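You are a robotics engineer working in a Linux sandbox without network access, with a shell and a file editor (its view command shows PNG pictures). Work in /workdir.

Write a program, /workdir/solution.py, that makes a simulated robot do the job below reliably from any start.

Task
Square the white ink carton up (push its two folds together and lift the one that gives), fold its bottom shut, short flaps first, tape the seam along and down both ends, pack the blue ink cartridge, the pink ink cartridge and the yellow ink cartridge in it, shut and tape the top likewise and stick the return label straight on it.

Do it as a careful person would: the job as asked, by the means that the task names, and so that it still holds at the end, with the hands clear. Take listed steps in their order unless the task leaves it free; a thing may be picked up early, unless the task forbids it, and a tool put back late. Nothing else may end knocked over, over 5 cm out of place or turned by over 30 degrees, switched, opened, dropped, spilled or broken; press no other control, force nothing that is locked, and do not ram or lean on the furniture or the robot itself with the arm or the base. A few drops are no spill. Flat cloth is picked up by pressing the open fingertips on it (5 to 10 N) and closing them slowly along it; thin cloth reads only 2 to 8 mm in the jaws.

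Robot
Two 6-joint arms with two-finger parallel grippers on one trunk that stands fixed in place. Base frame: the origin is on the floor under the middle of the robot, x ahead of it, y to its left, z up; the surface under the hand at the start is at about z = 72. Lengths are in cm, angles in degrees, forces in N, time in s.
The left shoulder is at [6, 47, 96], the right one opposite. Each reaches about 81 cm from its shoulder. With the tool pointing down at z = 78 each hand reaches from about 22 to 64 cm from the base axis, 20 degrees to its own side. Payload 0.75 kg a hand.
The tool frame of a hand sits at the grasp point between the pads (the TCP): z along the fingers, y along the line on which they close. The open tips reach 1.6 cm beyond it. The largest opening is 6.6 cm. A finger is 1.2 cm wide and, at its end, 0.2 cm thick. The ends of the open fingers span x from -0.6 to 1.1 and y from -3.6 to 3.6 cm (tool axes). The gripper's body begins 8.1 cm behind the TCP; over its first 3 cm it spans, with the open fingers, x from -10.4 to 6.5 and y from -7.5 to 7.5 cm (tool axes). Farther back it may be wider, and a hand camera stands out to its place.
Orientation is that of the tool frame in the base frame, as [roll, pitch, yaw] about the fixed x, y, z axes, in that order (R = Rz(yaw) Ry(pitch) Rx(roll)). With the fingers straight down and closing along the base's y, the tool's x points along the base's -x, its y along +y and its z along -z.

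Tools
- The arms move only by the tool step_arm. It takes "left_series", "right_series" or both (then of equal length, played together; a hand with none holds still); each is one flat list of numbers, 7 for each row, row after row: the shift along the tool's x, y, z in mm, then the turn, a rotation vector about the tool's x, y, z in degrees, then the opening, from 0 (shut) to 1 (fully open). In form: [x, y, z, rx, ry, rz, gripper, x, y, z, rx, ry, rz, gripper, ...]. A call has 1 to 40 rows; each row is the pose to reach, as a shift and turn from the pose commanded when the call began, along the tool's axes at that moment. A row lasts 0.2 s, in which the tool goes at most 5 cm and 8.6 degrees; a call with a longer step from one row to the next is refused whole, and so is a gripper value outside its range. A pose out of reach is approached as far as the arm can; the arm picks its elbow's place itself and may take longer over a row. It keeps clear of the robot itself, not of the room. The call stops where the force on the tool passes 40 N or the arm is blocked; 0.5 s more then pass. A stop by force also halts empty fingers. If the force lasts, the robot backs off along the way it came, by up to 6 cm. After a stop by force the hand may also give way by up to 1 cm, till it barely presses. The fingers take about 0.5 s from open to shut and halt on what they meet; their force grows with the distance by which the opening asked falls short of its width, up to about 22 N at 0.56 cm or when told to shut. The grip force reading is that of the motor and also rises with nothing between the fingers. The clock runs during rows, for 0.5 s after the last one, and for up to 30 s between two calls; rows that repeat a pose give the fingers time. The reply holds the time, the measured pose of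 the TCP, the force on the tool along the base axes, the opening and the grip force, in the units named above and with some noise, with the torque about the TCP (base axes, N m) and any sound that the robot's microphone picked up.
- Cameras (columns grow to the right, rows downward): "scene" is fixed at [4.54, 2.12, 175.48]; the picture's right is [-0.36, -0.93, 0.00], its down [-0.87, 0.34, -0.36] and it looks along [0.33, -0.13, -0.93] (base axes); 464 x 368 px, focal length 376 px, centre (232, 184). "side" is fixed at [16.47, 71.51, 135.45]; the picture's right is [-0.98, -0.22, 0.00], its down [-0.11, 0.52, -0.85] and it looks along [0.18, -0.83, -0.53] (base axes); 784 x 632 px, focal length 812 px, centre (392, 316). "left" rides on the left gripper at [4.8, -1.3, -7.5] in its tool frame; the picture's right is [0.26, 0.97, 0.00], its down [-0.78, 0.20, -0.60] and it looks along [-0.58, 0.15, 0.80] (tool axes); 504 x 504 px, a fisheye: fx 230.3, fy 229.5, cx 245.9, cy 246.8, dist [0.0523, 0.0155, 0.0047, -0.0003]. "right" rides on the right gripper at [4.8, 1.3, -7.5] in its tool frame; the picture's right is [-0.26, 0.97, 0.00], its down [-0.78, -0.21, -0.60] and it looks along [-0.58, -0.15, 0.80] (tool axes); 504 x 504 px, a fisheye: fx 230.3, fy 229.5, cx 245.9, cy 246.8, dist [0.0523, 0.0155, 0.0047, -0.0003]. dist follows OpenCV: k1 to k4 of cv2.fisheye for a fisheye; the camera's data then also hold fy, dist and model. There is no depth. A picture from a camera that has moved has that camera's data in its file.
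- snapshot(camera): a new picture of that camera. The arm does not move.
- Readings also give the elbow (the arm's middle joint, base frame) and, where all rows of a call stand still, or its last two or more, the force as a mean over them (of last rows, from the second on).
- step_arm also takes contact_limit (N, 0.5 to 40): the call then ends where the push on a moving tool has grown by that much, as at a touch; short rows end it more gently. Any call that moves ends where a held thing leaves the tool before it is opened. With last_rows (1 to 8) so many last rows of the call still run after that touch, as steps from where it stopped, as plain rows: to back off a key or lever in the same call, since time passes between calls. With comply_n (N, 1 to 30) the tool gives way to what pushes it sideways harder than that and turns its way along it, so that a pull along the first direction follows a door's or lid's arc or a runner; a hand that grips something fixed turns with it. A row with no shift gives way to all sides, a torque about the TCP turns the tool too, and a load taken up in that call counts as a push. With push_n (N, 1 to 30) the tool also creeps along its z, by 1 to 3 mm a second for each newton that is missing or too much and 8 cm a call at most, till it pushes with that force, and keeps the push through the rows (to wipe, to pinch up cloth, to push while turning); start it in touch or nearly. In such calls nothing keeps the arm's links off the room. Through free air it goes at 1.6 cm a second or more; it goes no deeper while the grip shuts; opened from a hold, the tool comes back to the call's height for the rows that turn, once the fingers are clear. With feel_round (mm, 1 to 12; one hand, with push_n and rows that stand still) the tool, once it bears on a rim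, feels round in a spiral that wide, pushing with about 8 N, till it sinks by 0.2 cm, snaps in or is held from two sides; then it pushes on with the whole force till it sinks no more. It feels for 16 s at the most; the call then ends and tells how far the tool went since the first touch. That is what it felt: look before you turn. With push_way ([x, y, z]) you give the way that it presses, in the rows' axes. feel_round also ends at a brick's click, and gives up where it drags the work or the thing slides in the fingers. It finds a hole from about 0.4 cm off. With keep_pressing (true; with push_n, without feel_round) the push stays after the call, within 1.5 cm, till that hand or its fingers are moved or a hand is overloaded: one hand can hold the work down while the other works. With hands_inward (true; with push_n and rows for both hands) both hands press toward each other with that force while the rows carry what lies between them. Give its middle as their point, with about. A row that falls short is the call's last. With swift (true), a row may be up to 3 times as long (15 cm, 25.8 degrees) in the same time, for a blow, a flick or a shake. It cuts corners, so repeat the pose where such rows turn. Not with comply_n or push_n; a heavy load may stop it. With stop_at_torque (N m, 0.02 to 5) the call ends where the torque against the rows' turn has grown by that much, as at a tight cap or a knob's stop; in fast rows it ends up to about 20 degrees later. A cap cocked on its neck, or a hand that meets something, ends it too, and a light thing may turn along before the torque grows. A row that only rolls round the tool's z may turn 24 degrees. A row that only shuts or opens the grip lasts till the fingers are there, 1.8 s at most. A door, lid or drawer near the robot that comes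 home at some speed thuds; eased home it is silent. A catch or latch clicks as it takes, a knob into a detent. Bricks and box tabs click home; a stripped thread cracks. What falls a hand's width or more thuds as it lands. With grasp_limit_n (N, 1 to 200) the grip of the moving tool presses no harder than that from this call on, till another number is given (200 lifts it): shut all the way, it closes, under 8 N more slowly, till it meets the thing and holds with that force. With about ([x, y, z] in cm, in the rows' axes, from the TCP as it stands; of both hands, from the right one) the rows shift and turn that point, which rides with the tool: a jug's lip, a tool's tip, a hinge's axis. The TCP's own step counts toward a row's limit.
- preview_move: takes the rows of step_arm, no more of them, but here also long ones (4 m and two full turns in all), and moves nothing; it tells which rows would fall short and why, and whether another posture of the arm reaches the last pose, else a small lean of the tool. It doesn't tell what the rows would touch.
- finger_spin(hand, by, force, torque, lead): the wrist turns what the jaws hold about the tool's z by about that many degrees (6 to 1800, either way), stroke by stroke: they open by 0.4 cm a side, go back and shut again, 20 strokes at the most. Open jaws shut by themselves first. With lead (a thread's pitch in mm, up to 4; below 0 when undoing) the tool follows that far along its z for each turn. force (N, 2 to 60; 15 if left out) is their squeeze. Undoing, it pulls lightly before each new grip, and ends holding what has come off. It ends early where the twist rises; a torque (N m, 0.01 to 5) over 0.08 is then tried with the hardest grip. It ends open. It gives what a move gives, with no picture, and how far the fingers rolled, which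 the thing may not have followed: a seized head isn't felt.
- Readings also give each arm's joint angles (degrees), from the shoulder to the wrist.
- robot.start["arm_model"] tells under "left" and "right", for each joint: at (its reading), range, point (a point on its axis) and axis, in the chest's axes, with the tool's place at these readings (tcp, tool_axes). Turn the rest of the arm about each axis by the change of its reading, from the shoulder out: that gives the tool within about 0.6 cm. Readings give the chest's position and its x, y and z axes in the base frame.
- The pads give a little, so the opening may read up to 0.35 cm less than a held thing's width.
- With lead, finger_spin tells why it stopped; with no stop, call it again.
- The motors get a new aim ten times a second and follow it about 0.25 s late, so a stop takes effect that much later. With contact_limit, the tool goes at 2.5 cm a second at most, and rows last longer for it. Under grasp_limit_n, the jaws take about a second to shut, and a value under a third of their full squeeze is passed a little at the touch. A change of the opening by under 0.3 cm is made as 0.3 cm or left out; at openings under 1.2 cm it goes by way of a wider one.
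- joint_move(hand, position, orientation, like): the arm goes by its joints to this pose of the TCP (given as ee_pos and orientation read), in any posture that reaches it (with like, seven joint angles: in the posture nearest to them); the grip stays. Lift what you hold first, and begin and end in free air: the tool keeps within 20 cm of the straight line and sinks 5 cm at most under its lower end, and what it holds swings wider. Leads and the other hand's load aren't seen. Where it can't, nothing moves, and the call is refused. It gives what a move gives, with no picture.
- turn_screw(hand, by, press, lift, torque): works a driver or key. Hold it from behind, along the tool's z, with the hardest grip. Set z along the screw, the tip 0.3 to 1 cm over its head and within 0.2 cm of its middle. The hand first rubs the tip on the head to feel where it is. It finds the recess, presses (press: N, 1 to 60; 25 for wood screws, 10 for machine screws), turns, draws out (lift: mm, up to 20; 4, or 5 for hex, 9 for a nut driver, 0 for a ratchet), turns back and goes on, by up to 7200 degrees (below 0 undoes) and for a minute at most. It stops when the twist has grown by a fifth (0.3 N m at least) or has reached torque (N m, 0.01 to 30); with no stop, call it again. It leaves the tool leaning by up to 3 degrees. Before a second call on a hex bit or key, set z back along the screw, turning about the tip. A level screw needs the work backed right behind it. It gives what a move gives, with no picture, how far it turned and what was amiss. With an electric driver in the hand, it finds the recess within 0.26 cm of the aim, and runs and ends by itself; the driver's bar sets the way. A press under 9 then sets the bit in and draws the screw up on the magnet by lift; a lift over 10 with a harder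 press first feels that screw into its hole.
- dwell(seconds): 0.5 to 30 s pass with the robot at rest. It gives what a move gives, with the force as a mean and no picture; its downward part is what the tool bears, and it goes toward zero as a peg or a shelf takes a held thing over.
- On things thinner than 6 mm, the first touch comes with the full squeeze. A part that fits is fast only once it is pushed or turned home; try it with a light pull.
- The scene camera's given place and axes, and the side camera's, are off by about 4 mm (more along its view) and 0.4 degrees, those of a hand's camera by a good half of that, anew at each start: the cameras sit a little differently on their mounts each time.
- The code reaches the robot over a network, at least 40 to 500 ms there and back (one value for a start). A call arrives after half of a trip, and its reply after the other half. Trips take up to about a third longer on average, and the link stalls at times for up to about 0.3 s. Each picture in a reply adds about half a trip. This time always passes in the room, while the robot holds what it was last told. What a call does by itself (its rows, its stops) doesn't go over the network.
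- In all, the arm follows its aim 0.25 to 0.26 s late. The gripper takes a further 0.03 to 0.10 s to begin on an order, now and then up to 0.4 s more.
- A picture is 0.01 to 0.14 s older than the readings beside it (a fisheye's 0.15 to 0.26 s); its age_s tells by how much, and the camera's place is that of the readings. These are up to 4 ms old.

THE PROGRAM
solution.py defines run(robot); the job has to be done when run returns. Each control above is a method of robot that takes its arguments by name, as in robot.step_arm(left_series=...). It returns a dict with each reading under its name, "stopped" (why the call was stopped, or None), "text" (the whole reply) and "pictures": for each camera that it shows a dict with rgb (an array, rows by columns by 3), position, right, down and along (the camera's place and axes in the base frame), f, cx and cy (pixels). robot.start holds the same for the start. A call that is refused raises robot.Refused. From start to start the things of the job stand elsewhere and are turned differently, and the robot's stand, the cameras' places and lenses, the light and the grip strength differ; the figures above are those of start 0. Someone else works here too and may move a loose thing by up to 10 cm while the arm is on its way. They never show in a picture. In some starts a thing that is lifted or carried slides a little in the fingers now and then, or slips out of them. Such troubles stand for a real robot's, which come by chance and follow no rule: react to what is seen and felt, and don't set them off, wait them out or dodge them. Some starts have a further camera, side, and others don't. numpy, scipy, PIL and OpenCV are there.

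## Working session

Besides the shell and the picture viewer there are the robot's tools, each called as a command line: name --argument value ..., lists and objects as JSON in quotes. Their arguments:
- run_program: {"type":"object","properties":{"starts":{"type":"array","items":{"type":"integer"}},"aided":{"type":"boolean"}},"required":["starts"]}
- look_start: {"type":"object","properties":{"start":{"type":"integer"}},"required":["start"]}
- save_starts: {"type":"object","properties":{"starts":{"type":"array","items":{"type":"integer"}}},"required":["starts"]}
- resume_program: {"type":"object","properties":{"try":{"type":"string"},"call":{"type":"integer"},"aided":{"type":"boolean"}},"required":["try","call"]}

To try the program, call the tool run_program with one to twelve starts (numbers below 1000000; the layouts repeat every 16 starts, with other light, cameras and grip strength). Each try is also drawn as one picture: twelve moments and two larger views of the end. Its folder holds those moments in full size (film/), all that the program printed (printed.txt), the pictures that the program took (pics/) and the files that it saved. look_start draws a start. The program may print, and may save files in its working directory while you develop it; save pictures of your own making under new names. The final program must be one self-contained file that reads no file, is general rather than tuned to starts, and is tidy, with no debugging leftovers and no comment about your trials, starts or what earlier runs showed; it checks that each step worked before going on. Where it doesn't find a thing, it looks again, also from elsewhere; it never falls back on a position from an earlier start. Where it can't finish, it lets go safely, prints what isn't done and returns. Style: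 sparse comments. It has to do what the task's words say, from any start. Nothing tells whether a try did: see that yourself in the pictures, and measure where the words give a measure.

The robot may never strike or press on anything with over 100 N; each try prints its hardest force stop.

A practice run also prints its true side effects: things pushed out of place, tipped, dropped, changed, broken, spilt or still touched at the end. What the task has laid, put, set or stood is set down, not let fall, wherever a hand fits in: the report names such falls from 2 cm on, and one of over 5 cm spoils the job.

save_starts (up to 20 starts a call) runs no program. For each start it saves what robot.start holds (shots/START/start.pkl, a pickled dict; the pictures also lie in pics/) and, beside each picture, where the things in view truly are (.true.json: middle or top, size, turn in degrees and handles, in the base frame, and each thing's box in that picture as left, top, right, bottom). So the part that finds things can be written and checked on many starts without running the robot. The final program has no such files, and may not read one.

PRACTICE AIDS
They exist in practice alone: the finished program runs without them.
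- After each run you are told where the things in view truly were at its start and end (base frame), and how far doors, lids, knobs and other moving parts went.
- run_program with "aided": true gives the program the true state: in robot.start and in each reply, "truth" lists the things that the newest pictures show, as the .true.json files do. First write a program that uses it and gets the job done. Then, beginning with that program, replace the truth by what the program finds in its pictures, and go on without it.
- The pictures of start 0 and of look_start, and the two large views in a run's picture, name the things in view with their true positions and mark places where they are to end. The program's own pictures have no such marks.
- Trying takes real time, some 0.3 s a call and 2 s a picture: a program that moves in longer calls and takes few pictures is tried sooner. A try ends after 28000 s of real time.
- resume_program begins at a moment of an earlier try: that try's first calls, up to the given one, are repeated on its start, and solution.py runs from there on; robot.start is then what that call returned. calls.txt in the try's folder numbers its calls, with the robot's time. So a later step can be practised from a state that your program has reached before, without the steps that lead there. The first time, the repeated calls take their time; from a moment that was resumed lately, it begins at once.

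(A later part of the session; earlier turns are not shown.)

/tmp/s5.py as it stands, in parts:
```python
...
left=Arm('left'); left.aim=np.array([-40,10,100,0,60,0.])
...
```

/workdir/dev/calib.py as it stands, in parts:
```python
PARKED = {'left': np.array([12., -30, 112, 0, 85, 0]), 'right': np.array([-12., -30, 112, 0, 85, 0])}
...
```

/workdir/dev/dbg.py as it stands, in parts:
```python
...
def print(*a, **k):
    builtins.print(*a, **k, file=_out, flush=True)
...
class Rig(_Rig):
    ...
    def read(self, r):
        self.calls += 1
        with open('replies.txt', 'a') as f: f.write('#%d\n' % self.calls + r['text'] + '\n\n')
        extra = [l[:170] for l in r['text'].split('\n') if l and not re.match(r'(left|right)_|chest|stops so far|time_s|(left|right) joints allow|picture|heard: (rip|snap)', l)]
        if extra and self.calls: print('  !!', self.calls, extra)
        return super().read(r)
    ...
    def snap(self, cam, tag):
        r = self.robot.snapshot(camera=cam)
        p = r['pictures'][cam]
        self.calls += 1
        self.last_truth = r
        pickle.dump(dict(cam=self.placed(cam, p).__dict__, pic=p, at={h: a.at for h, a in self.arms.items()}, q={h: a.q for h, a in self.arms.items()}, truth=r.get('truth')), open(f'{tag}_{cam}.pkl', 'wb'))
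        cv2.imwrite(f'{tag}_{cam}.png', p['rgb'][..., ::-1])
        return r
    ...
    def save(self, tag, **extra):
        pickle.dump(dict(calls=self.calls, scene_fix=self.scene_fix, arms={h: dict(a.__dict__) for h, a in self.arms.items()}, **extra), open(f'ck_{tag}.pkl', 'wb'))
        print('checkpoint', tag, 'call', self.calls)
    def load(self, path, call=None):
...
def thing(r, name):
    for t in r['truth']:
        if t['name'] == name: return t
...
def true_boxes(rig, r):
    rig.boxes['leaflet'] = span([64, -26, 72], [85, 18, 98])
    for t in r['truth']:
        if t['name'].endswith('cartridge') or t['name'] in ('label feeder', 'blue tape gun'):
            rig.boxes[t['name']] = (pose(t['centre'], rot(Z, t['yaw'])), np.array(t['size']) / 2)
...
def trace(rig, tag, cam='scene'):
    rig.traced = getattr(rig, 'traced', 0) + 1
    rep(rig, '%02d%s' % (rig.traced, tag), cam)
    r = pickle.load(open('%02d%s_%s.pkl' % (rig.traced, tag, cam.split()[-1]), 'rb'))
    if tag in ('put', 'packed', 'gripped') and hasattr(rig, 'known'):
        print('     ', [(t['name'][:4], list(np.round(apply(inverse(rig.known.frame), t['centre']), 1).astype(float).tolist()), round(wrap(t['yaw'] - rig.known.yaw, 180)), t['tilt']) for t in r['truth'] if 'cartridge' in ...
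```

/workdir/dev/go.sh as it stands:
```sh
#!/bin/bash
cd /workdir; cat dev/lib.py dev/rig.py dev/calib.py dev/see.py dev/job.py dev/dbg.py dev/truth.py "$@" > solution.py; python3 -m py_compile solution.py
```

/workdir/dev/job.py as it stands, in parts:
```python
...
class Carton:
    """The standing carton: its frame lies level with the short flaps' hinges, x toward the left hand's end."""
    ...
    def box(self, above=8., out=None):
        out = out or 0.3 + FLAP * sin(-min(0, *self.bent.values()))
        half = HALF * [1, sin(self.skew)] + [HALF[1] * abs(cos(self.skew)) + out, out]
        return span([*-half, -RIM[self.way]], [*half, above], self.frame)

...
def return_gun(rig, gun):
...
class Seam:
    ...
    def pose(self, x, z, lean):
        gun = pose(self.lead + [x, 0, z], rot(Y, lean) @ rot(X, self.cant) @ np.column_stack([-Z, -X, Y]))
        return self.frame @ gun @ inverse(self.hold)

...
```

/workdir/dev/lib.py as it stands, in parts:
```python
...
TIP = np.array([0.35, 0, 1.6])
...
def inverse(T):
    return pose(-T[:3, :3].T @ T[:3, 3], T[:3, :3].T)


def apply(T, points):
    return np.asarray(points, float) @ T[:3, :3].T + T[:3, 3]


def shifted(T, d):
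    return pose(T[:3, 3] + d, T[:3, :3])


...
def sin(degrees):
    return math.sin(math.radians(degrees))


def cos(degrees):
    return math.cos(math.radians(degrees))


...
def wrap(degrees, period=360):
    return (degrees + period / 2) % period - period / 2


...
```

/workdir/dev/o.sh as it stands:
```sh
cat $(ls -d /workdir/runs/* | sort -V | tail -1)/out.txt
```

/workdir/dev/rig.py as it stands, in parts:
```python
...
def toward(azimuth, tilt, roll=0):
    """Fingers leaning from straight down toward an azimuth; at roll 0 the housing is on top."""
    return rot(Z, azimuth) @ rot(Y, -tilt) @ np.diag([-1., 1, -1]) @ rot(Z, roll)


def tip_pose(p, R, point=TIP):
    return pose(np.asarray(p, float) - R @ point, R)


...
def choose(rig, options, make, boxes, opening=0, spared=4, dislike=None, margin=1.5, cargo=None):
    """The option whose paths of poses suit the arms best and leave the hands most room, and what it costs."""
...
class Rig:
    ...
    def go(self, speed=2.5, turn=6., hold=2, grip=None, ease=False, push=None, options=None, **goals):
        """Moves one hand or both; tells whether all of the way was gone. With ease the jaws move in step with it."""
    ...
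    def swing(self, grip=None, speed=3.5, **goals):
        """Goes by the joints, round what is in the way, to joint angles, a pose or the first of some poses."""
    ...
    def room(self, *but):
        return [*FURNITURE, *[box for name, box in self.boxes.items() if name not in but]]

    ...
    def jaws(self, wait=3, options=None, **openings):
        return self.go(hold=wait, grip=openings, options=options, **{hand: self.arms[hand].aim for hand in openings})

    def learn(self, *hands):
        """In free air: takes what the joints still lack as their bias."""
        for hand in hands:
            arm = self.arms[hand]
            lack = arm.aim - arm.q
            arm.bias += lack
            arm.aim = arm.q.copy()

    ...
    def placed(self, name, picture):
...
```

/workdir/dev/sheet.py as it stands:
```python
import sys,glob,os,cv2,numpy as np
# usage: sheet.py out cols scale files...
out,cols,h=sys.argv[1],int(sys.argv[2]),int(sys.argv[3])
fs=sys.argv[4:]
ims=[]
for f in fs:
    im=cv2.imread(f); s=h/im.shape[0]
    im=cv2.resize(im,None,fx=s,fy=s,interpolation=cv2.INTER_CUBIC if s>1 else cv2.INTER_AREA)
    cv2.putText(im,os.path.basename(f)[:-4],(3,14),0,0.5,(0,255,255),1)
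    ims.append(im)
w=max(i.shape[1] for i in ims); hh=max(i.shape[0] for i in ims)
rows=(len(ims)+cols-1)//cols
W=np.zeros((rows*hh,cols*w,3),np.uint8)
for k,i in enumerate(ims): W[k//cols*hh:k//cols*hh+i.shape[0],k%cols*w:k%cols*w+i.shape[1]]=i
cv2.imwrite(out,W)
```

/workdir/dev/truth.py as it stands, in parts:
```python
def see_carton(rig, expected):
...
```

```bash
cd /workdir; for f in e13 e19 e36 e39 e40 e41 e42; do echo "#### $f"; cat dev/$f.py; done; ls runs | tail -20; cat shots/11/pics/000_scene.true.json | head -100
```

```text
#### e13
def run(robot):
    rig = Rig(robot)
    rig.load('023_start11/ck_a60.pkl')
    C = pose([47.8, 0, 72])
    PL = lambda y, z, t=28: C @ tip_pose([-2.3, y, z], toward(-90, t, -90))
    PR = lambda y, z, t=31: C @ tip_pose([-2.4, y, z], toward(90, t, 90))
    def R(t, c=None):
        rep(rig, t, c, frame=C)
    arc = lambda a, r=15: PR(-10 - r * math.cos(math.radians(a)), .2 + r * math.sin(math.radians(a)))
    rig.go(left=PL(12.3, .1, 42), turn=3)
    R('tilt', 'scene')
    for a, r in ((70, 13.5), (80, 13.5), (88, 13.5)):
        ok = rig.go(right=arc(a, r), speed=.8)
        R('a%d' % a, 'scene')
        if not ok: break
    rig.save('a90')
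    R('a3', 'side')
    for a in (75, 60, 50, 40, 30, 20):
        rig.go(right=arc(a, 14), speed=.8)
        R('b%d' % a, 'scene')
    rig.go(right=arc(20, 18), speed=.8)
    R('free', 'scene')
    rig.read(robot.dwell(seconds=10))
    R('free10', 'side')
#### e19
def standing(r):
    c = carton(r)
    t = c['']
    th = c['left wall']['now']
    F = pose([*t['centre'][:2], 72], rot(Z, t['yaw'] + 90))
    side = 15 * np.array([math.sin(math.radians(th)), -math.cos(math.radians(th)), 0])
    return apply(F, [11 * Y, -11 * Y + side]), th
def run(robot):
    rig = Rig(robot)
    rig.load('033_start11/ck_a90.pkl', 83)
    def R(t, c='scene'):
        rep(rig, t, c)
    rig.go(left=shifted(rig.left.goal, [0, -5, 16]), right=shifted(rig.right.goal, [0, -3, 14]), speed=1.5)
    G = toward(10, 90, -90)
    true_boxes(rig, rig.snap('scene', 's0'))
    rig.boxes['carton'] = span([37, -24, 72], [62.5, 13, 81.5])
    P = lambda p, up, yaw=0: pose(p, rot(Z, yaw) @ rot(Y, up) @ G)
    T = P([38.3, -5.6, 80.5], 22)
    path = [shifted(T, -T[:3, 2] * 6), T, P([39.5, -5.6, 97], 22), P([42, -5.6, 101], 55), P([44, -4, 99], 90, -20)]
    rig.swing(right=path, left=PARKED['left'], grip={'right': .8})
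    rig.learn('right')
    rig.go(right=T, speed=1)
    rig.go(right=P([39.0, -5.6, 86], 22), speed=.6, grip={'right': .3})
    rig.go(right=P([39.0, -5.6, 90], 22), speed=.6, grip={'right': 0})
    R('shut', 'side')
    print(rig.right.opening)
    rig.go(right=path[2:], speed=1.5, turn=4)
    R('hang', 'side')
    print(rig.right.q)
    rig.go(right=P([44, -4, 96], 90, -20), speed=.6)
    R('down', 'side')
    rig.jaws(right=.5)
    rig.go(right=shifted(rig.right.goal, -rig.right.goal[:3, 2] * 7))
    R('stood', 'side')
    rig.save('stood')
    (a, b), th = standing(rig.snap('scene', 's'))
    print(a, b, th)
    rig.boxes['carton'] = span([-8, -17, 0], [8, 17, 25.5], pose((a + b) / 2, rot(Z, -10)))
    mid, az = (a + b) / 2, math.degrees(math.atan2(*(a - b)[1::-1]))
    def hands(theta, back, mid, az, z=84):
        s, c = math.sin(math.radians(theta)), math.cos(math.radians(theta))
        half = math.hypot(22 + 15 * c, 15 * s) / 2
        aF = math.degrees(math.atan2(15 * s, 22 + 15 * c))
        out = {}
        for h, way in (('right', az), ('left', az + 180)):
            corner = mid - rot(Z, way) @ X * half
            bis = way + (theta / 2 - aF)
            depth = 1.65 / math.tan(math.radians(theta / 2))
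            out[h] = tip_pose(corner + rot(Z, bis) @ X * (depth - back) + Z * (z - 72), toward(bis, 65))
        return out
    rig.swing(**hands(th, 8, mid, az, 92), grip={'left': .5, 'right': .5})
    rig.go(**hands(th, 7, mid, az))
    rig.learn(*HANDS)
    R('pre', 'scene')
    for th2 in (th, 70, 90, 110, 125, 135):
        rig.go(**hands(th2, 0, mid, az), speed=.8)
        R('t%d' % th2, 'scene')
    for th2 in (110, 95, 80):
        rig.go(**hands(th2, 0, mid, az), speed=.8)
        R('b%d' % th2, 'scene')
    rig.go(**hands(80, 4, mid, az))
    R('free', 'side')
    rig.save('square')
#### e36
def run(robot):
    rig = Rig(robot)
    rig.load('053_start11/ck_taped.pkl')
    r = rig.snap('scene', 's0')
    true_boxes(rig, r)
    C = box_frame(r, 84.65)
    if C[1, 0] < 0: C = C @ pose(R=rot(Z, 180))
    print(C)
    rig.boxes['carton'] = span([-11.5, -8, -13], [11.5, 8, 6], C)
    corner = np.array([11.15, -7.65, 0])
    op = .7
    def hands(C, tilt=70, back=0):
        out = {}
        for h, W in (('left', np.eye(4)), ('right', pose(R=rot(Z, 180)))):
            out[h] = C @ W @ tip_pose(corner + rot(Z, 135) @ X * (3.3 * op - back), toward(135, tilt, 180))
        return out
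    def R(t, w, cam='scene'):
        rep(rig, t, cam, frame=w)
        r = rig.snap('scene', 'x'); c = carton(r)
        print('    ', {k: apply(inverse(w), c[k]['centre']) for k in ('', 'left wall', 'back wall') if k in c}, rig.left.q, rig.right.q)
    d = unit(corner)
    az = math.degrees(math.atan2(*(C[:3, :3] @ d)[1::-1]))
    D = pose([40, -4, 84.65], rot(Z, 90 - az) @ C[:3, :3])
    sense = 1
    def F(s):
        z = np.interp(s, [0, .12, .6, 1], [84.65, 91, 91, 77.9])
        return pose([40, -4, z], rot(Y, sense * 180 * s) @ D[:3, :3]), 70 + 40 * (1 - math.cos(math.pi * s)) / 2
    path = [hands(*F(s)) for s in np.linspace(0, 1, 13)]
    full = {h: [hands(C, back=6)[h], hands(C)[h], hands(D)[h]] + [p[h] for p in path] for h in HANDS}
    for h in HANDS: print(strain(h, np.array(full[h]), rig.arms[h].aim))
    rig.swing(**full, grip={'left': op, 'right': op})
    rig.learn(*HANDS)
    rig.go(**hands(C), speed=1)
    sq = lambda C, f: {'left': -f * C[:3, :3] @ d, 'right': f * C[:3, :3] @ d}
    rig.go(**hands(C), push=sq(C, 10))
    R('clamp', C, 'scene side')
    rig.go(**hands(D), push=sq(D, 10), speed=1.2, turn=3)
    R('turned', D)
    rig.save('turned')
    rig.go(**hands(shifted(D, 5 * Z)), speed=1)
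    R('up', shifted(D, 5 * Z), 'scene side')
    if carton(rig.snap('scene', 'x'))['']['centre'][2] < 87: return
    for k in range(3):
        rig.go(**{h: [p[h] for p in path[1 + 4 * k:5 + 4 * k]] for h in HANDS}, speed=1.5, turn=5)
        R('f%d' % k, F((k + 1) / 3)[0], 'scene side')
    rig.go(**hands(F(1)[0], 110, back=5), push=sq(D, 0))
    R('free', F(1)[0], 'scene side')
    rig.save('upright')
#### e39
def run(robot):
    rig = Rig(robot)
    rig.load('058_start11/ck_shut.pkl')
    true_boxes(rig, rig.snap('scene', 's0'))
    for k in [k for k in rig.boxes if 'cartridge' in k]: del rig.boxes[k]
    c = see_carton(rig, Carton(40, -4, 146, 'up'))
    gun = take_gun(rig)
    rig.save('gun')
    tape(rig, c)
    rig.save('taped')
    return_gun(rig, gun)
    rig.swing(**PARKED)
    trace(rig, 'end', 'side scene')
    rig.save('back')
#### e40
def run(robot):
    rig = Rig(robot)
    rig.load('060_start11/ck_gun.pkl')
    true_boxes(rig, rig.snap('scene', 's0'))
    for k in [k for k in rig.boxes if 'cartridge' in k or 'gun' in k]: del rig.boxes[k]
    c = Carton(38.6, -5.76, 146, 'up', 92.6)
    rig.boxes['carton'] = c.box()
    tape(rig, c)
    rig.save('taped')
#### e41
def run(robot):
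    rig = Rig(robot)
    rig.load('018_start11/ck_cal.pkl', 27)
    true_boxes(rig, rig.snap('scene', 's0'))
    rig.swing(**PARKED)
    G = see_gun(rig)
    for k, (eye, at) in enumerate((((-1, 1, 17), (-1, 1, 0)), ((-10, 5, 20), (-10, 5, 0)), ((-20, 3.4, 19), (-20, 3.4, 0)), ((-4, 20, 14), (-6, 3, 0)), ((-12, -14, 14), (-10, 3, 0)))):
        def make(up, lift):
            return {'right': [look_pose('right', apply(G, eye), apply(G, at), rot(Z, up) @ X, lift)]}
        o, c = choose(rig, itertools.product(range(0, 360, 20), (10, 20, 30)), make, rig.room(), 1, spared=0)
        if c < 5:
            rig.swing(**make(*o))
            rig.wait(0.5)
            rig.snap('right', 'v%d' % k)
#### e42
def run(robot):
    rig = Rig(robot)
    rig.load('061_start11/ck_far.pkl')
    c = Carton(38.6, -5.76, 146, 'up', 92.6)
    seam = Seam(rig, c)
    seam.hold = pose([14.87, 2.91, 12.63], np.array([[.71, 0, .704], [0, -1, 0], [.704, 0, -.71]]))
    seam.roll((11.3, 1.35, 45), push=(3, -7), free=(0, 0))
    seam.roll((12.5, 1.7, 50), (14, 1, 52), push=(2, 0), free=(0, 0))
    seam.roll((14, -1, 52), push=(1, -2), free=(0, 0))
    seam.roll((14, -2.5, 52), push=(1, -2), free=(0, 0))
    for z in (-2.5, -3.5, -4.5, -5.5):
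        seam.roll((13.3, z, 52), push=(-5, -2), free=(0, 0), speed=0.4)
    trace(rig, 'leg', 'side scene')
    for lean in (44, 36, 30):
        seam.roll((13.3, -5.5, lean), push=(-4, 0), free=(0, 0), speed=1)
        if rig.heard('snap'):
            break
046_start11
047_start11
048_start11
049_start11
050_start11
051_start11
052_start11
053_start11
054_start11
055_start11
056_start11
057_start11
058_start11
059_start11
060_start11
061_start11
062_start11
063_start11
064_start11
065_start11
{"time_s": 0.0, "things": [{"name": "blue ink cartridge", "centre": [34.3, -34.0, 74.6], "size": [3.0, 9.0, 5.2], "yaw": 3.0, "tilt": 0, "foot_top_z": [72.0, 77.2], "box": [306, 213, 339, 228]}, {"name": "white ink carton inside", "top": [43.3, 0.0, 79.8], "size": [20.8, 13.8], "yaw": -90.0}, {"name": "pink ink cartridge", "centre": [56.4, -33.7, 74.6], "size": [3.0, 9.0, 5.2], "yaw": -82.0, "tilt": 0, "foot_top_z": [72.0, 77.2], "box": [329, 138, 346, 168]}, {"name": "yellow ink cartridge", "centre": [47.7, -34.0, 74.6], "size": [3.0, 9.0, 5.2], "yaw": 2.0, "tilt": 0, "foot_top_z": [72.0, 77.2], "box": [315, 171, 349, 186]}, {"name": "return label", "centre": [55.3, 25.5, 79.5], "size": [7.6, 11.4, 0.0], "yaw": -90.0, "tilt": 0, "foot_top_z": [79.4, 79.6], "box": [138, 86, 172, 127]}, {"name": "white ink carton left bottom flap", "centre": [39.3, 3.5, 72.8], "handles": [[36.3, 1.1, 72.9]], "moves": "turns", "axis": [0.0, -1.0, 0.03], "pivot": [43.1, 3.5, 72.8], "now": 0.0, "shut_open": [90.0, 0.0], "box": [187, 159, 236, 192]}, {"name": "white ink carton front bottom flap", "centre": [38.9, 0.0, 72.2], "handles": [[35.9, 3.6, 72.2]], "moves": "turns", "axis": [0.0, 1.0, 0.0], "pivot": [42.7, 0.0, 72.2], "now": 0.0, "shut_open": [90.0, 0.0], "box": [187, 172, 248, 199]}, {"name":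 "white ink carton left wall", "centre": [47.8, 3.5, 72.8], "moves": "turns", "axis": [-1.0, 0.0, 0.0], "pivot": [47.8, -4.0, 72.9], "now": 2.0, "shut_open": [90.0, 0.0], "box": [192, 131, 244, 171]}, {"name": "white ink carton right bottom flap", "centre": [39.3, -18.5, 72.4], "handles": [[36.3, -16.1, 72.4]], "moves": "turns", "axis": [0.0, 1.0, -0.03], "pivot": [43.1, -18.5, 72.4], "now": -0.0, "shut_open": [90.0, 0.0]}, {"name": "white ink carton back bottom flap", "centre": [38.9, -15.0, 73.1], "handles": [[35.9, -18.6, 73.1]], "moves": "turns", "axis": [0.0, -1.0, 0.0], "pivot": [42.7, -15.0, 73.1], "now": 0.0, "shut_open": [90.0, 0.0], "box": [232, 172, 302, 211]}, {"name": "white ink carton left top flap", "centre": [56.3, 3.5, 72.8], "handles": [[59.3, 3.5, 72.8]], "moves": "turns", "axis": [0.0, 1.0, -0.03], "pivot": [52.5, 3.5, 72.8], "now": 0.0, "shut_open": [90.0, 0.0], "box": [201, 110, 249, 142]}, {"name": "white ink carton right wall", "centre": [47.8, -18.5, 72.4], "moves": "turns", "axis": [-1.0, 0.0, 0.0], "pivot": [47.8, -11.0, 72.3], "now": 2.0, "shut_open": [90.0, 0.0]}, {"name": "white ink carton back wall", "centre": [47.8, -15.0, 73.1], "moves": "turns", "axis": [-1.0, 0.0, 0.0], "pivot": [47.8, -26.0, 72.9], "now": 178.0, "shut_open": [90.0, 0.0], "box": [237, 141, 310, 189]}, {"name": "white ink carton front top flap", "centre": [56.7, 0.0, 72.2], "handles": [[59.7, 0.0, 72.2]], "moves": "turns", "axis": [0.0, -1.0, 0.0], "pivot": [52.9, 0.0, 72.2], "now": 0.0, "shut_open": [90.0, 0.0], "box": [207, 109, 251, 141]}, {"name": "blue tape gun", "centre": [51.2, -47.3, 74.9], "size": [30.7, 12.5, 5.8], "yaw": -2.0, "tilt": 0, "foot_top_z": [72.0, 77.8], "handles": [[41.7, -48.7, 74.9]], "box": [356, 137, 410, 228]}, {"name": "label feeder", "centre":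 [57.9, 25.5, 75.7], "size": [12.0, 11.8, 7.5], "yaw": -90.0, "tilt": 0, "foot_top_z": [72.0, 79.5], "box": [135, 76, 184, 124]}]}
```

```bash
cd /workdir; ls runs/065_start11 | head -40; ls runs/065_start11/film; ls runs/060_start11 | grep -v '^p[0-9]' | head -60; cat runs/065_start11/printed.txt | tail -20
```

```text
01leg_scene.pkl
01leg_scene.png
01leg_side.pkl
01leg_side.png
02taped_scene.pkl
02taped_scene.png
02taped_side.pkl
02taped_side.png
calls.txt
ck_far.pkl
ck_hover.pkl
ck_taped.pkl
film
film.png
out.txt
p460_right.pkl
p460_right.png
p466_right.pkl
p466_right.png
p467_scene.pkl
p467_scene.png
p469_right.pkl
p469_right.png
p471_right.pkl
p471_right.png
p473_right.pkl
p473_right.png
p475_right.pkl
p475_right.png
p477_right.pkl
p477_right.png
p479_right.pkl
p479_right.png
p481_right.pkl
p481_right.png
p483_right.pkl
p483_right.png
p485_right.pkl
p485_right.png
p487_right.pkl
00_910s.png
01_910s.png
02_910s.png
03_910s.png
04_931s.png
05_980s.png
06_1034s.png
07_1090s.png
08_1091s.png
09_1091s.png
10_1100s.png
11_1101s.png
01leg_scene.pkl
01leg_scene.png
01leg_side.pkl
01leg_side.png
02taped_scene.pkl
02taped_scene.png
02taped_side.pkl
02taped_side.png
03end_scene.pkl
03end_scene.png
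03end_side.pkl
03end_side.png
calls.txt
ck_back.pkl
ck_gun.pkl
ck_taped.pkl
film
film.png
fish456_right.pkl
fish456_right.png
fish458_right.pkl
fish458_right.png
fish466_right.pkl
fish466_right.png
fish478_right.pkl
fish478_right.png
fish484_right.pkl
fish484_right.png
fish491_right.pkl
fish491_right.png
fish495_right.pkl
fish495_right.png
held_scene.pkl
held_scene.png
out.txt
pics
printed.txt
replies.txt
s0_scene.pkl
s0_scene.png
see_scene.pkl
see_scene.png
solution.py
```

View /workdir/runs/065_start11/film.png

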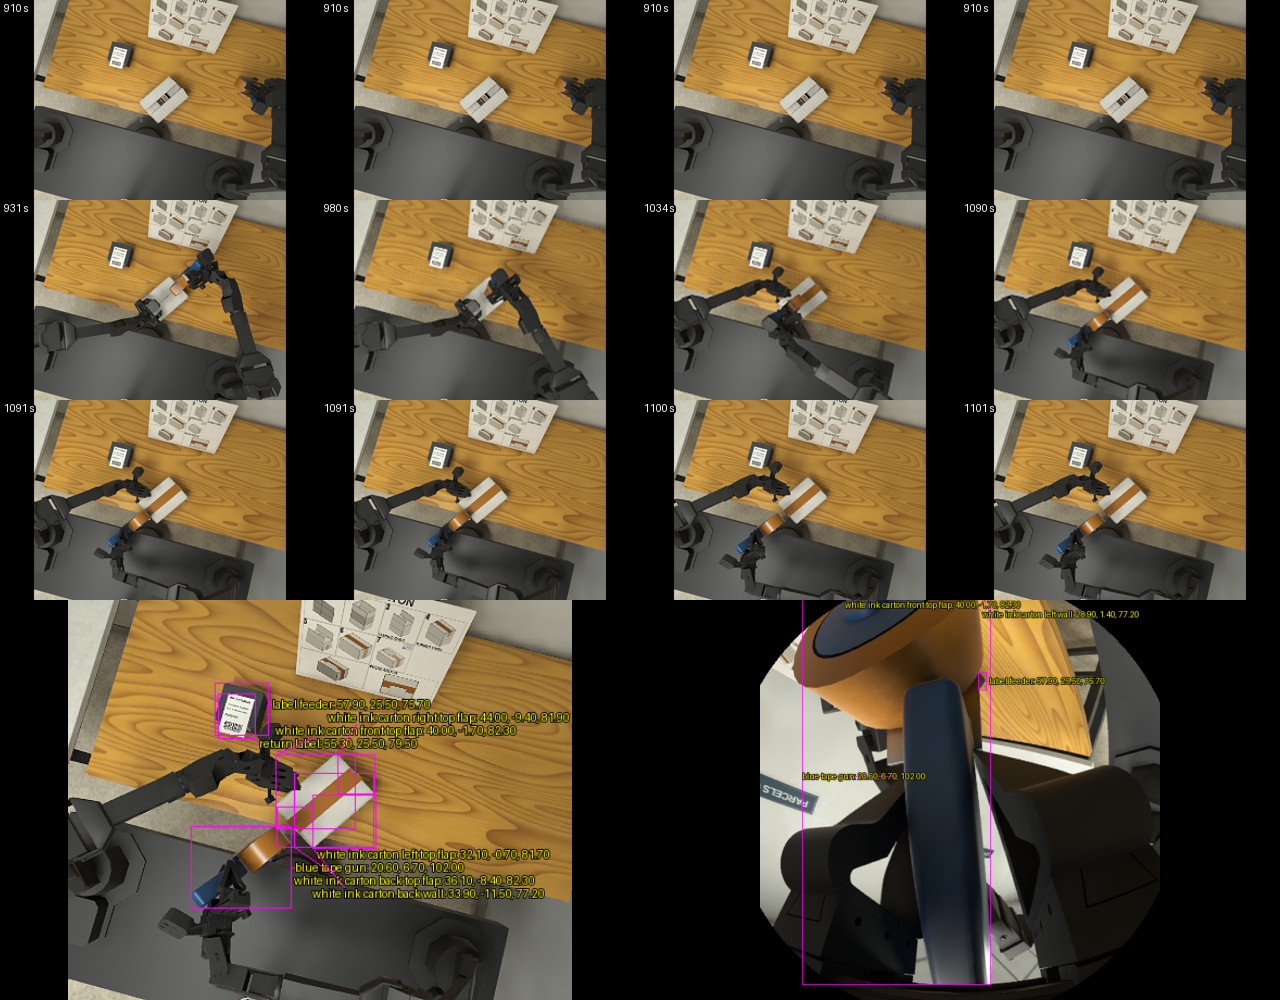

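View /tmp/a.png

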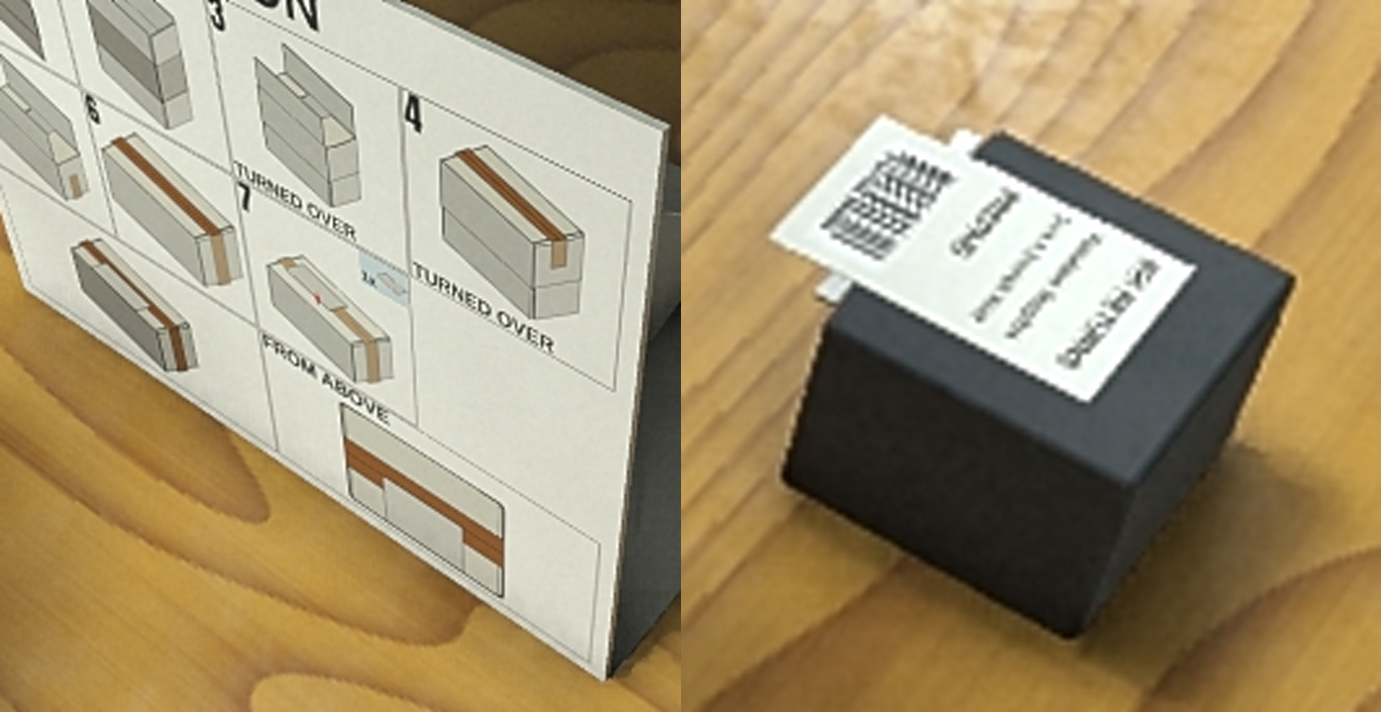

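```bash
cd /workdir; cat > dev/e43.py <<'EOF'
def lab(rig, tag, cam='side scene'):
    trace(rig, tag, cam)
    for t in rig.last_truth['truth']:
        if 'label' in t['name']: print('     ', {k: v for k, v in t.items() if k != 'box'}, 'op', rig.left.opening, ''.join(rig.sounds))
def run(robot):
    rig = Rig(robot)
    rig.load('065_start11/ck_taped.pkl')
    true_boxes(rig, rig.snap('scene', 's0'))
    for k in [k for k in rig.boxes if 'cartridge' in k or 'gun' in k]: del rig.boxes[k]
    c = Carton(38.3, -5.3, 146, 'up')
    rig.boxes['carton'] = c.box(1)
    gun = placed(51.2, -47.3, 74.9, -2) @ pose([14.15, -5.05, 0])
    return_gun(rig, gun)
    c = see_carton(rig, c)
    rig.boxes['carton'] = c.box(1)
    rig.save('back')
    t = thing(rig.snap('scene', 's1'), 'return label')
    L = placed(*t['centre'], t['yaw'] + 90)
    top = shifted(c.frame, 0.52 * Z)
    def stages(side, tilt, y):
        grip = tip_pose([-5.7 + 1.1, 0, 0], toward(0, 90 - tilt, side))
        put = top @ placed(0, y, 0, 180) @ grip
        return {'left': [L @ pose(-6 * X) @ grip, L @ grip, L @ pose([-3, 0, 8]) @ grip, shifted(put, 6 * Z), shifted(put, 1 * Z)]}
    o, _ = choose(rig, itertools.product((90, -90), (15, 20, 25), (-2.8, 2.8)), stages, rig.room('label feeder'), 0.3)
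    near, pinch, up, over, put = stages(*o)['left']
    rig.swing(left=[near, pinch, up, over, put], grip={'left': 0.4})
    rig.learn('left')
    lab(rig, 'near', 'left side scene')
    rig.go(left=pinch, speed=1)
    lab(rig, 'at', 'left side scene')
    rig.jaws(left=0)
    lab(rig, 'pinched', 'left side scene')
    rig.save('pinched')
    rig.go(left=pinch @ pose(-2 * Z), speed=0.6)
    lab(rig, 'pull', 'left side scene')
    rig.go(left=up, speed=0.8)
    lab(rig, 'up', 'left side scene')
    rig.go(left=shifted(up, [-8, 0, 2]), speed=1)
    lab(rig, 'off', 'left side scene')
    rig.go(left=over, speed=2)
    rig.learn('left')
    lab(rig, 'over', 'left side scene')
    rig.save('over', o=o)
EOF
bash dev/go.sh dev/e43.py
```

```text
(no output)
```

resume_program --try "065_start11" --call 574 --aided true

```text
start 11: the program crashed; ended at 1128 s after 9 calls; force stops 0; side effects: none; picture: runs/066_start11/film.png
truly, at the start (base frame, cm): blue ink cartridge middle [34.3, -34.0, 74.6], turned 3.0 degrees; white ink carton inside top [43.3, 0.0, 79.8], turned -90.0 degrees; pink ink cartridge middle [56.4, -33.7, 74.6], turned -82.0 degrees; yellow ink cartridge middle [47.7, -34.0, 74.6], turned 2.0 degrees; return label middle [55.3, 25.5, 79.5], turned -90.0 degrees; white ink carton left bottom flap middle [39.3, 3.5, 72.8], turned to 0.0 degrees (shut 90.0, open 0.0); white ink carton front bottom flap middle [38.9, 0.0, 72.2], turned to 0.0 degrees (shut 90.0, open 0.0); white ink carton left wall middle [47.8, 3.5, 72.8], turned to 2.0 degrees (shut 90.0, open 0.0); white ink carton right bottom flap middle [39.3, -18.5, 72.4], turned to -0.0 degrees (shut 90.0, open 0.0); white ink carton back bottom flap middle [38.9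, -15.0, 73.1], turned to 0.0 degrees (shut 90.0, open 0.0); white ink carton left top flap middle [56.3, 3.5, 72.8], turned to 0.0 degrees (shut 90.0, open 0.0); white ink carton right wall middle [47.8, -18.5, 72.4], turned to 2.0 degrees (shut 90.0, open 0.0); white ink carton back wall middle [47.8, -15.0, 73.1], turned to 178.0 degrees (shut 90.0, open 0.0); white ink carton front top flap middle [56.7, 0.0, 72.2], turned to 0.0 degrees (shut 90.0, open 0.0); blue tape gun middle [51.2, -47.3, 74.9], turned -2.0 degrees; label feeder middle [57.9, 25.5, 75.7], turned -90.0 degrees
truly, at the end (base frame, cm): white ink carton middle [42.2, 1.5, 77.2], turned -35.0 degrees; white ink carton inside top [37.8, -4.8, 72.8], turned -35.0 degrees; pink ink cartridge middle [36.5, -3.2, 75.1], turned -32.0 degrees; return label middle [55.3, 25.5, 79.5], turned -90.0 degrees; blue tape gun middle [51.7, -46.0, 74.9], turned 8.0 degrees
truly, parts that move: white ink carton left bottom flap turns from 90 (shut) to 0 (open) degrees: 0 at the start, 0 to 89.7 on the way, 89.7 at the end; white ink carton front bottom flap turns from 90 (shut) to 0 (open) degrees: 0 at the start, 0 to 90 on the way, 90 at the end; white ink carton left wall turns from 90 (shut) to 0 (open) degrees: 2 at the start, 2 to 87.4 on the way, 87.4 at the end; white ink carton right bottom flap turns from 90 (shut) to 0 (open) degrees: -0 at the start, -0 to 89.7 on the way, 89.7 at the end; white ink carton back bottom flap turns from 90 (shut) to 0 (open) degrees: 0 at the start, 0 to 0 on the way, 0 at the end; white ink carton left top flap turns from 90 (shut) to 0 (open) degrees: 0 at the start, 0 to 93.3 on the way, 93.3 at the end; white ink carton right wall turns from 90 (shut) to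 0 (open) degrees: 2 at the start, 2 to 87.4 on the way, 87.4 at the end; white ink carton back wall turns from 90 (shut) to 0 (open) degrees: 178 at the start, 92.6 to 178 on the way, 92.6 at the end
Traceback (most recent call last):
  File "solution.py", line 1282, in run
    c = see_carton(rig, c)
  File "solution.py", line 1241, in see_carton
    th = next((c[k]['now'] for k in ('left wall', 'right wall') if k in c), None) or 180 - c['back wall']['now']
                                                                                           ~^^^^^^^^^^^^^
KeyError: 'back wall'
```

```bash
cd /workdir; bash dev/o.sh
```

```text
  choose stages ['right'] [-10  10] 2.89
gun [51.7, -46.0, 74.9] 8.0 0
```

```bash
cd /workdir; tail -5 runs/066_start11/calls.txt
sed -i "s/ or 180 - c\['back wall'\]\['now'\]/ or (180 - c['back wall']['now'] if 'back wall' in c else 90)/" dev/truth.py
python3 - <<'EOF'
s=open('dev/e43.py').read()
s=s.replace("rig.load('065_start11/ck_taped.pkl')","rig.load('065_start11/ck_taped.pkl', 583)\n    arm = rig.right\n    arm.load, arm.cargo, arm.point = 0, np.zeros((0, 3)), TIP")
s=s.replace("    return_gun(rig, gun)\n","")
open('dev/e43.py','w').write(s)
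EOF
bash dev/go.sh dev/e43.py
```

```text
579 1119.1 s step_arm
580 1121.5 s step_arm
581 1127.7 s step_arm
582 1127.9 s snapshot
583 1128.2 s snapshot
```

resume_program --try "066_start11" --call 583 --aided true

```text
start 11: the program ran to its end; ended at 1162 s after 31 calls; force stops 0; side effects: ink label is still touched; picture: runs/067_start11/film.png
truly, at the start (base frame, cm): blue ink cartridge middle [34.3, -34.0, 74.6], turned 3.0 degrees; white ink carton inside top [43.3, 0.0, 79.8], turned -90.0 degrees; pink ink cartridge middle [56.4, -33.7, 74.6], turned -82.0 degrees; yellow ink cartridge middle [47.7, -34.0, 74.6], turned 2.0 degrees; return label middle [55.3, 25.5, 79.5], turned -90.0 degrees; white ink carton left bottom flap middle [39.3, 3.5, 72.8], turned to 0.0 degrees (shut 90.0, open 0.0); white ink carton front bottom flap middle [38.9, 0.0, 72.2], turned to 0.0 degrees (shut 90.0, open 0.0); white ink carton left wall middle [47.8, 3.5, 72.8], turned to 2.0 degrees (shut 90.0, open 0.0); white ink carton right bottom flap middle [39.3, -18.5, 72.4], turned to -0.0 degrees (shut 90.0, open 0.0); white ink carton back bottom flap middle [38.9, -15.0, 73.1], turned to 0.0 degrees (shut 90.0, open 0.0); white ink carton left top flap middle [56.3, 3.5, 72.8], turned to 0.0 degrees (shut 90.0, open 0.0); white ink carton right wall middle [47.8, -18.5, 72.4], turned to 2.0 degrees (shut 90.0, open 0.0); white ink carton back wall middle [47.8, -15.0, 73.1], turned to 178.0 degrees (shut 90.0, open 0.0); white ink carton front top flap middle [56.7, 0.0, 72.2], turned to 0.0 degrees (shut 90.0, open 0.0); blue tape gun middle [51.2, -47.3, 74.9], turned -2.0 degrees; label feeder middle [57.9, 25.5, 75.7], turned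 -90.0 degrees
truly, at the end (base frame, cm): white ink carton middle [42.2, -1.6, 77.2], turned -41.0 degrees; white ink carton inside top [37.2, -7.4, 72.8], turned -41.0 degrees; return label middle [35.9, -5.6, 85.4], turned -125.0 degrees; white ink carton left top flap middle [32.0, -2.6, 81.7], turned to 93.3 degrees (shut 90.0, open 0.0); white ink carton back top flap middle [35.1, -10.7, 82.3], turned to 89.8 degrees (shut 90.0, open 0.0); white ink carton front top flap middle [39.7, -4.5, 82.3], turned to 90.3 degrees (shut 90.0, open 0.0); white ink carton left wall middle [29.0, -0.2, 77.2], turned to 87.4 degrees (shut 90.0, open 0.0); white ink carton back wall middle [32.6, -13.6, 77.2], turned to 92.6 degrees (shut 90.0, open 0.0); white ink carton right top flap middle [42.9, -12.5, 81.9], turned to 89.9 degrees (shut 90.0, open 0.0); white ink carton back bottom flap middle [35.1, -10.7, 72.2], turned to 90.0 degrees (shut 90.0, open 0.0); white ink carton right wall middle [45.8, -14.9, 77.2], turned to 87.4 degrees (shut 90.0, open 0.0); label feeder middle [57.8, 25.5, 75.7], turned -90.0 degrees; blue tape gun middle [51.7, -46.0, 74.9], turned 8.0 degrees
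truly, parts that move: white ink carton left bottom flap turns from 90 (shut) to 0 (open) degrees: 0 at the start, 0 to 89.7 on the way, 89.7 at the end; white ink carton front bottom flap turns from 90 (shut) to 0 (open) degrees: 0 at the start, 0 to 90 on the way, 90 at the end; white ink carton left wall turns from 90 (shut) to 0 (open) degrees: 2 at the start, 2 to 87.4 on the way, 87.4 at the end; white ink carton right bottom flap turns from 90 (shut) to 0 (open) degrees: -0 at the start, -0 to -0 on the way, -0 at the end; white ink carton back bottom flap turns from 90 (shut) to 0 (open) degrees: 0 at the start, 0 to 90 on the way, 90 at the end; white ink carton left top flap turns from 90 (shut) to 0 (open) degrees: 0 at the start, 0 to 93.3 on the way, 93.3 at the end; white ink carton right wall turns from 90 (shut) to 0 (open) degrees: 2 at the start, 2 to 87.4 on the way, 87.4 at the end; white ink carton back wall turns from 90 (shut) to 0 (open) degrees: 178 at the start, 92.6 to 178 on the way, 92.6 at the end
```

```bash
cd /workdir; bash dev/o.sh
```

```text
carton [37.79 -4.79] 145.0 90 expected [38.3 -5.3] 146.0
checkpoint back call 585
  choose stages ['left'] [90.  25.   2.8] 4.06
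01near l 44.8,26.2,79.0 lag 0.0,0.1,0.0 F 1,-1,0 | r 29.6,-52.0,107.8 lag -0.0,-0.0,-0.0 F -0,-0,-0 |  C=[42.2, 1.5, 77.2]/-35/90 bt=90 ft=90 lt=93 LW=87 rt=90
      {'name': 'return label', 'centre': [55.3, 25.5, 79.5], 'size': [7.6, 11.4, 0.0], 'yaw': -90.0, 'tilt': 0, 'foot_top_z': [79.4, 79.6]} op 2.6 
      {'name': 'label feeder', 'centre': [57.9, 25.5, 75.7], 'size': [12.0, 11.8, 7.5], 'yaw': -90.0, 'tilt': 0, 'foot_top_z': [72.0, 79.5]} op 2.6 
02at l 50.7,25.4,79.7 lag -0.0,0.1,-0.2 F 0,0,1 | r 29.6,-52.0,107.8 lag -0.1,-0.0,-0.0 F -0,1,0 |  C=[42.2, 1.5, 77.2]/-35/90 bt=90 ft=90 lt=93 LW=87 rt=90
      {'name': 'return label', 'centre': [55.3, 25.5, 79.5], 'size': [7.6, 11.4, 0.0], 'yaw': -90.0, 'tilt': 0, 'foot_top_z': [79.4, 79.6]} op 2.6 
      {'name': 'label feeder', 'centre': [57.9, 25.5, 75.7], 'size': [12.0, 11.8, 7.5], 'yaw': -90.0, 'tilt': 0, 'foot_top_z': [72.0, 79.5]} op 2.6 
03pinched l 50.7,25.4,79.8 lag -0.0,0.1,-0.3 F -7,3,6 | r 29.7,-52.0,107.8 lag -0.1,0.0,-0.0 F 0,-1,-1 |  C=[42.2, 1.5, 77.2]/-35/90 bt=90 ft=90 lt=93 LW=87 rt=90
      {'name': 'return label', 'centre': [55.3, 25.5, 79.8], 'size': [7.6, 11.4, 0.0], 'yaw': -90.0, 'tilt': 0, 'foot_top_z': [79.5, 80.0]} op 0.26 
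      {'name': 'label feeder', 'centre': [57.9, 25.5, 75.7], 'size': [12.0, 11.8, 7.5], 'yaw': -90.0, 'tilt': 0, 'foot_top_z': [72.0, 79.5]} op 0.26 
checkpoint pinched call 598
04pull l 48.9,25.5,80.5 lag 0.0,-0.0,-0.1 F -2,1,-1 | r 29.7,-52.0,107.8 lag -0.1,0.0,-0.1 F 1,0,-0 |  C=[42.2, 1.5, 77.2]/-35/90 bt=90 ft=90 lt=93 LW=87 rt=90
      {'name': 'return label', 'centre': [52.7, 25.6, 81.3], 'size': [7.6, 11.4, 0.0], 'yaw': -90.0, 'tilt': 38, 'foot_top_z': [79.0, 83.6]} op 0.0 
      {'name': 'label feeder', 'centre': [57.8, 25.5, 75.7], 'size': [12.0, 11.8, 7.5], 'yaw': -90.0, 'tilt': 0, 'foot_top_z': [72.0, 79.5]} op 0.0 
05up l 47.5,25.4,87.3 lag 0.2,0.1,0.2 F 0,0,-3 | r 29.7,-52.0,107.8 lag -0.1,0.0,-0.1 F -0,0,-1 |  C=[42.2, 1.5, 77.2]/-35/90 bt=90 fb=90 ft=90 lb=90 lt=93 LW=87 rt=90
      {'name': 'return label', 'centre': [51.2, 25.5, 84.2], 'size': [7.6, 11.4, 0.0], 'yaw': -90.0, 'tilt': 39, 'foot_top_z': [80.9, 87.6]} op 0.0 
      {'name': 'label feeder', 'centre': [57.8, 25.5, 75.7], 'size': [12.0, 11.8, 7.5], 'yaw': -90.0, 'tilt': 0, 'foot_top_z': [72.0, 79.5]} op 0.0 
06off l 39.7,25.6,89.3 lag 0.0,-0.1,0.2 F 1,-1,-0 | r 29.7,-52.0,107.8 lag -0.1,0.0,-0.1 F 0,1,-0 |  C=[42.2, 1.5, 77.2]/-35/90 bt=90 ft=90 lt=93 LW=87 rt=90
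      {'name': 'return label', 'centre': [43.3, 25.6, 86.2], 'size': [7.6, 11.4, 0.0], 'yaw': -90.0, 'tilt': 40, 'foot_top_z': [82.9, 89.6]} op 0.0 
      {'name': 'label feeder', 'centre': [57.8, 25.5, 75.7], 'size': [12.0, 11.8, 7.5], 'yaw': -90.0, 'tilt': 0, 'foot_top_z': [72.0, 79.5]} op 0.0 
07over l 32.1,-4.1,88.0 lag 0.0,-0.0,-0.0 F -0,-0,0 | r 29.7,-52.0,107.8 lag -0.1,0.0,-0.1 F -0,-0,1 |  C=[42.2, -1.6, 77.2]/-41/90 bt=90 ft=90 lt=93 LW=87 rt=90
      {'name': 'return label', 'centre': [35.9, -5.6, 85.4], 'size': [7.6, 11.4, 0.0], 'yaw': -125.0, 'tilt': 14, 'foot_top_z': [82.2, 88.5]} op 0.0 
      {'name': 'label feeder', 'centre': [57.8, 25.5, 75.7], 'size': [12.0, 11.8, 7.5], 'yaw': -90.0, 'tilt': 0, 'foot_top_z': [72.0, 79.5]} op 0.0 
checkpoint over call 614
```

```bash
cd /workdir; ls runs | tail -3; cd runs/067_start11; python3 ../../dev/sheet.py /tmp/a.png 3 420 02at_left.png 03pinched_left.png 06off_left.png 03pinched_side.png 06off_side.png 07over_side.png
```

```text
065_start11
066_start11
067_start11
```

View /tmp/a.png

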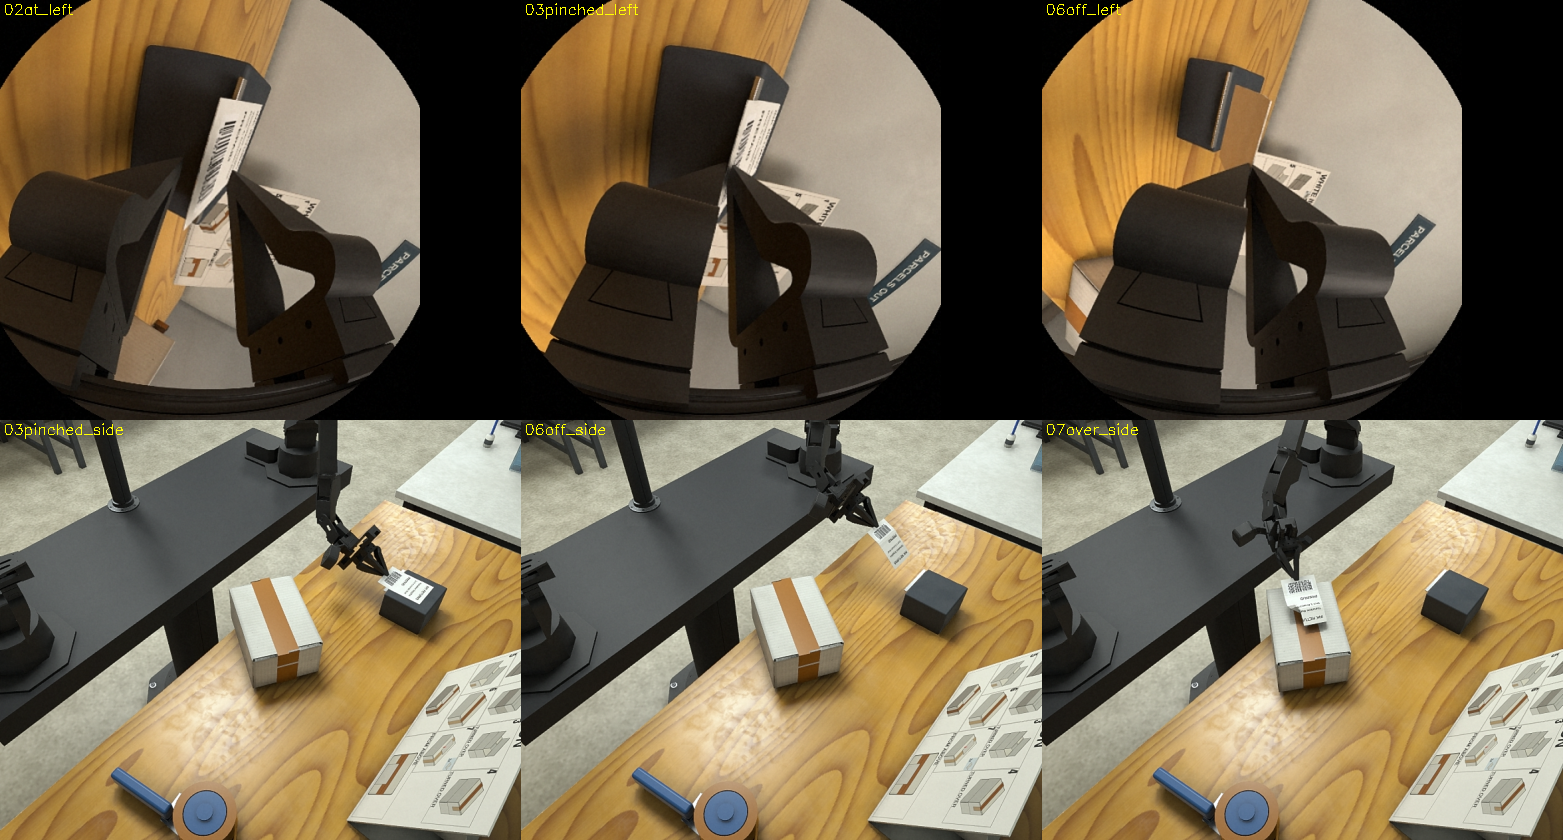

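```bash
cd /workdir; cat > dev/e44.py <<'EOF'
def lab(rig, tag, cam='side scene'):
    trace(rig, tag, cam)
    t = thing(rig.last_truth, 'return label')
    if t: print('     label', apply(inverse(rig.top), t['centre']), wrap(t['yaw'] + 90 - rig.known.yaw, 180), t['tilt'], t['foot_top_z'], 'op', rig.left.opening, ''.join(rig.sounds))
def run(robot):
    rig = Rig(robot)
    rig.load('067_start11/ck_pinched.pkl')
    true_boxes(rig, rig.snap('scene', 's0'))
    for k in [k for k in rig.boxes if 'cartridge' in k or 'gun' in k]: del rig.boxes[k]
    c = rig.known = Carton(37.79, -4.79, 145, 'up')
    rig.boxes['carton'] = c.box(1)
    rig.top = top = shifted(c.frame, 0.52 * Z)
    y = -2.8
    place = top @ placed(0, y, 0, 180)
    R = toward(0, 65, 90)
    arc = lambda a, up=0: place @ tip_pose([5.7 - 10.3 * cos(a), 0, 10.3 * sin(a) + up], R)
    pinch = rig.left.goal
    rig.go(left=[pinch @ pose(-2 * Z), shifted(pinch, [-3, 0, 9]), shifted(pinch, [-5, 0, 15])], speed=1, hold=0)
    rig.go(left=arc(38, 5), speed=2)
    rig.go(left=arc(38, 2), speed=1)
    rig.learn('left')
    lab(rig, 'over', 'left side scene')
    rig.go(left=arc(38, -.6), speed=.5)
    lab(rig, 'touch')
    rig.go(left=[arc(28), arc(20)], speed=.5)
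    lab(rig, 'a20')
    rig.go(left=arc(12), speed=.5)
    lab(rig, 'a12')
    def stages(tilt, roll):
        return {'right': [place @ tip_pose([x, 0, z], toward(180, tilt, roll)) for x, z in ((5, 6), (5, 0), (-1, 0), (-5, 0))]}
    o, _ = choose(rig, itertools.product((10, 20, 30, 40), (0, 180)), stages, rig.room('carton'), .6)
    W = lambda x, z=0: place @ tip_pose([x, 0, z], toward(180, *o))
    rig.swing(right=stages(*o)['right'], grip={'right': .6})
    rig.learn('right')
    rig.go(right=W(4.8, .1), speed=1, hold=0)
    rig.go(right=W(4.8), push={'right': -5 * Z})
    lab(rig, 'press')
    rig.go(right=W(-.5), left=arc(7), speed=.6)
    lab(rig, 'wiped')
    rig.save('wiped')
    rig.jaws(left=.25)
    lab(rig, 'opened', 'left side scene')
    rig.go(left=shifted(rig.left.goal, place[:3, :3] @ [-3, 0, .8]), speed=.5)
    lab(rig, 'back', 'left side scene')
    rig.go(left=shifted(rig.left.goal, place[:3, :3] @ [-7, 0, 6]), speed=1.5)
    lab(rig, 'away', 'left side scene')
    rig.go(right=W(-5.2), speed=.6)
    rig.go(right=W(-5.2, 8), push={'right': 0 * Z}, speed=1.5)
    lab(rig, 'done', 'right side scene')
    rig.swing(**PARKED)
    lab(rig, 'end')
EOF
bash dev/go.sh dev/e44.py
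```

```text
(no output)
```

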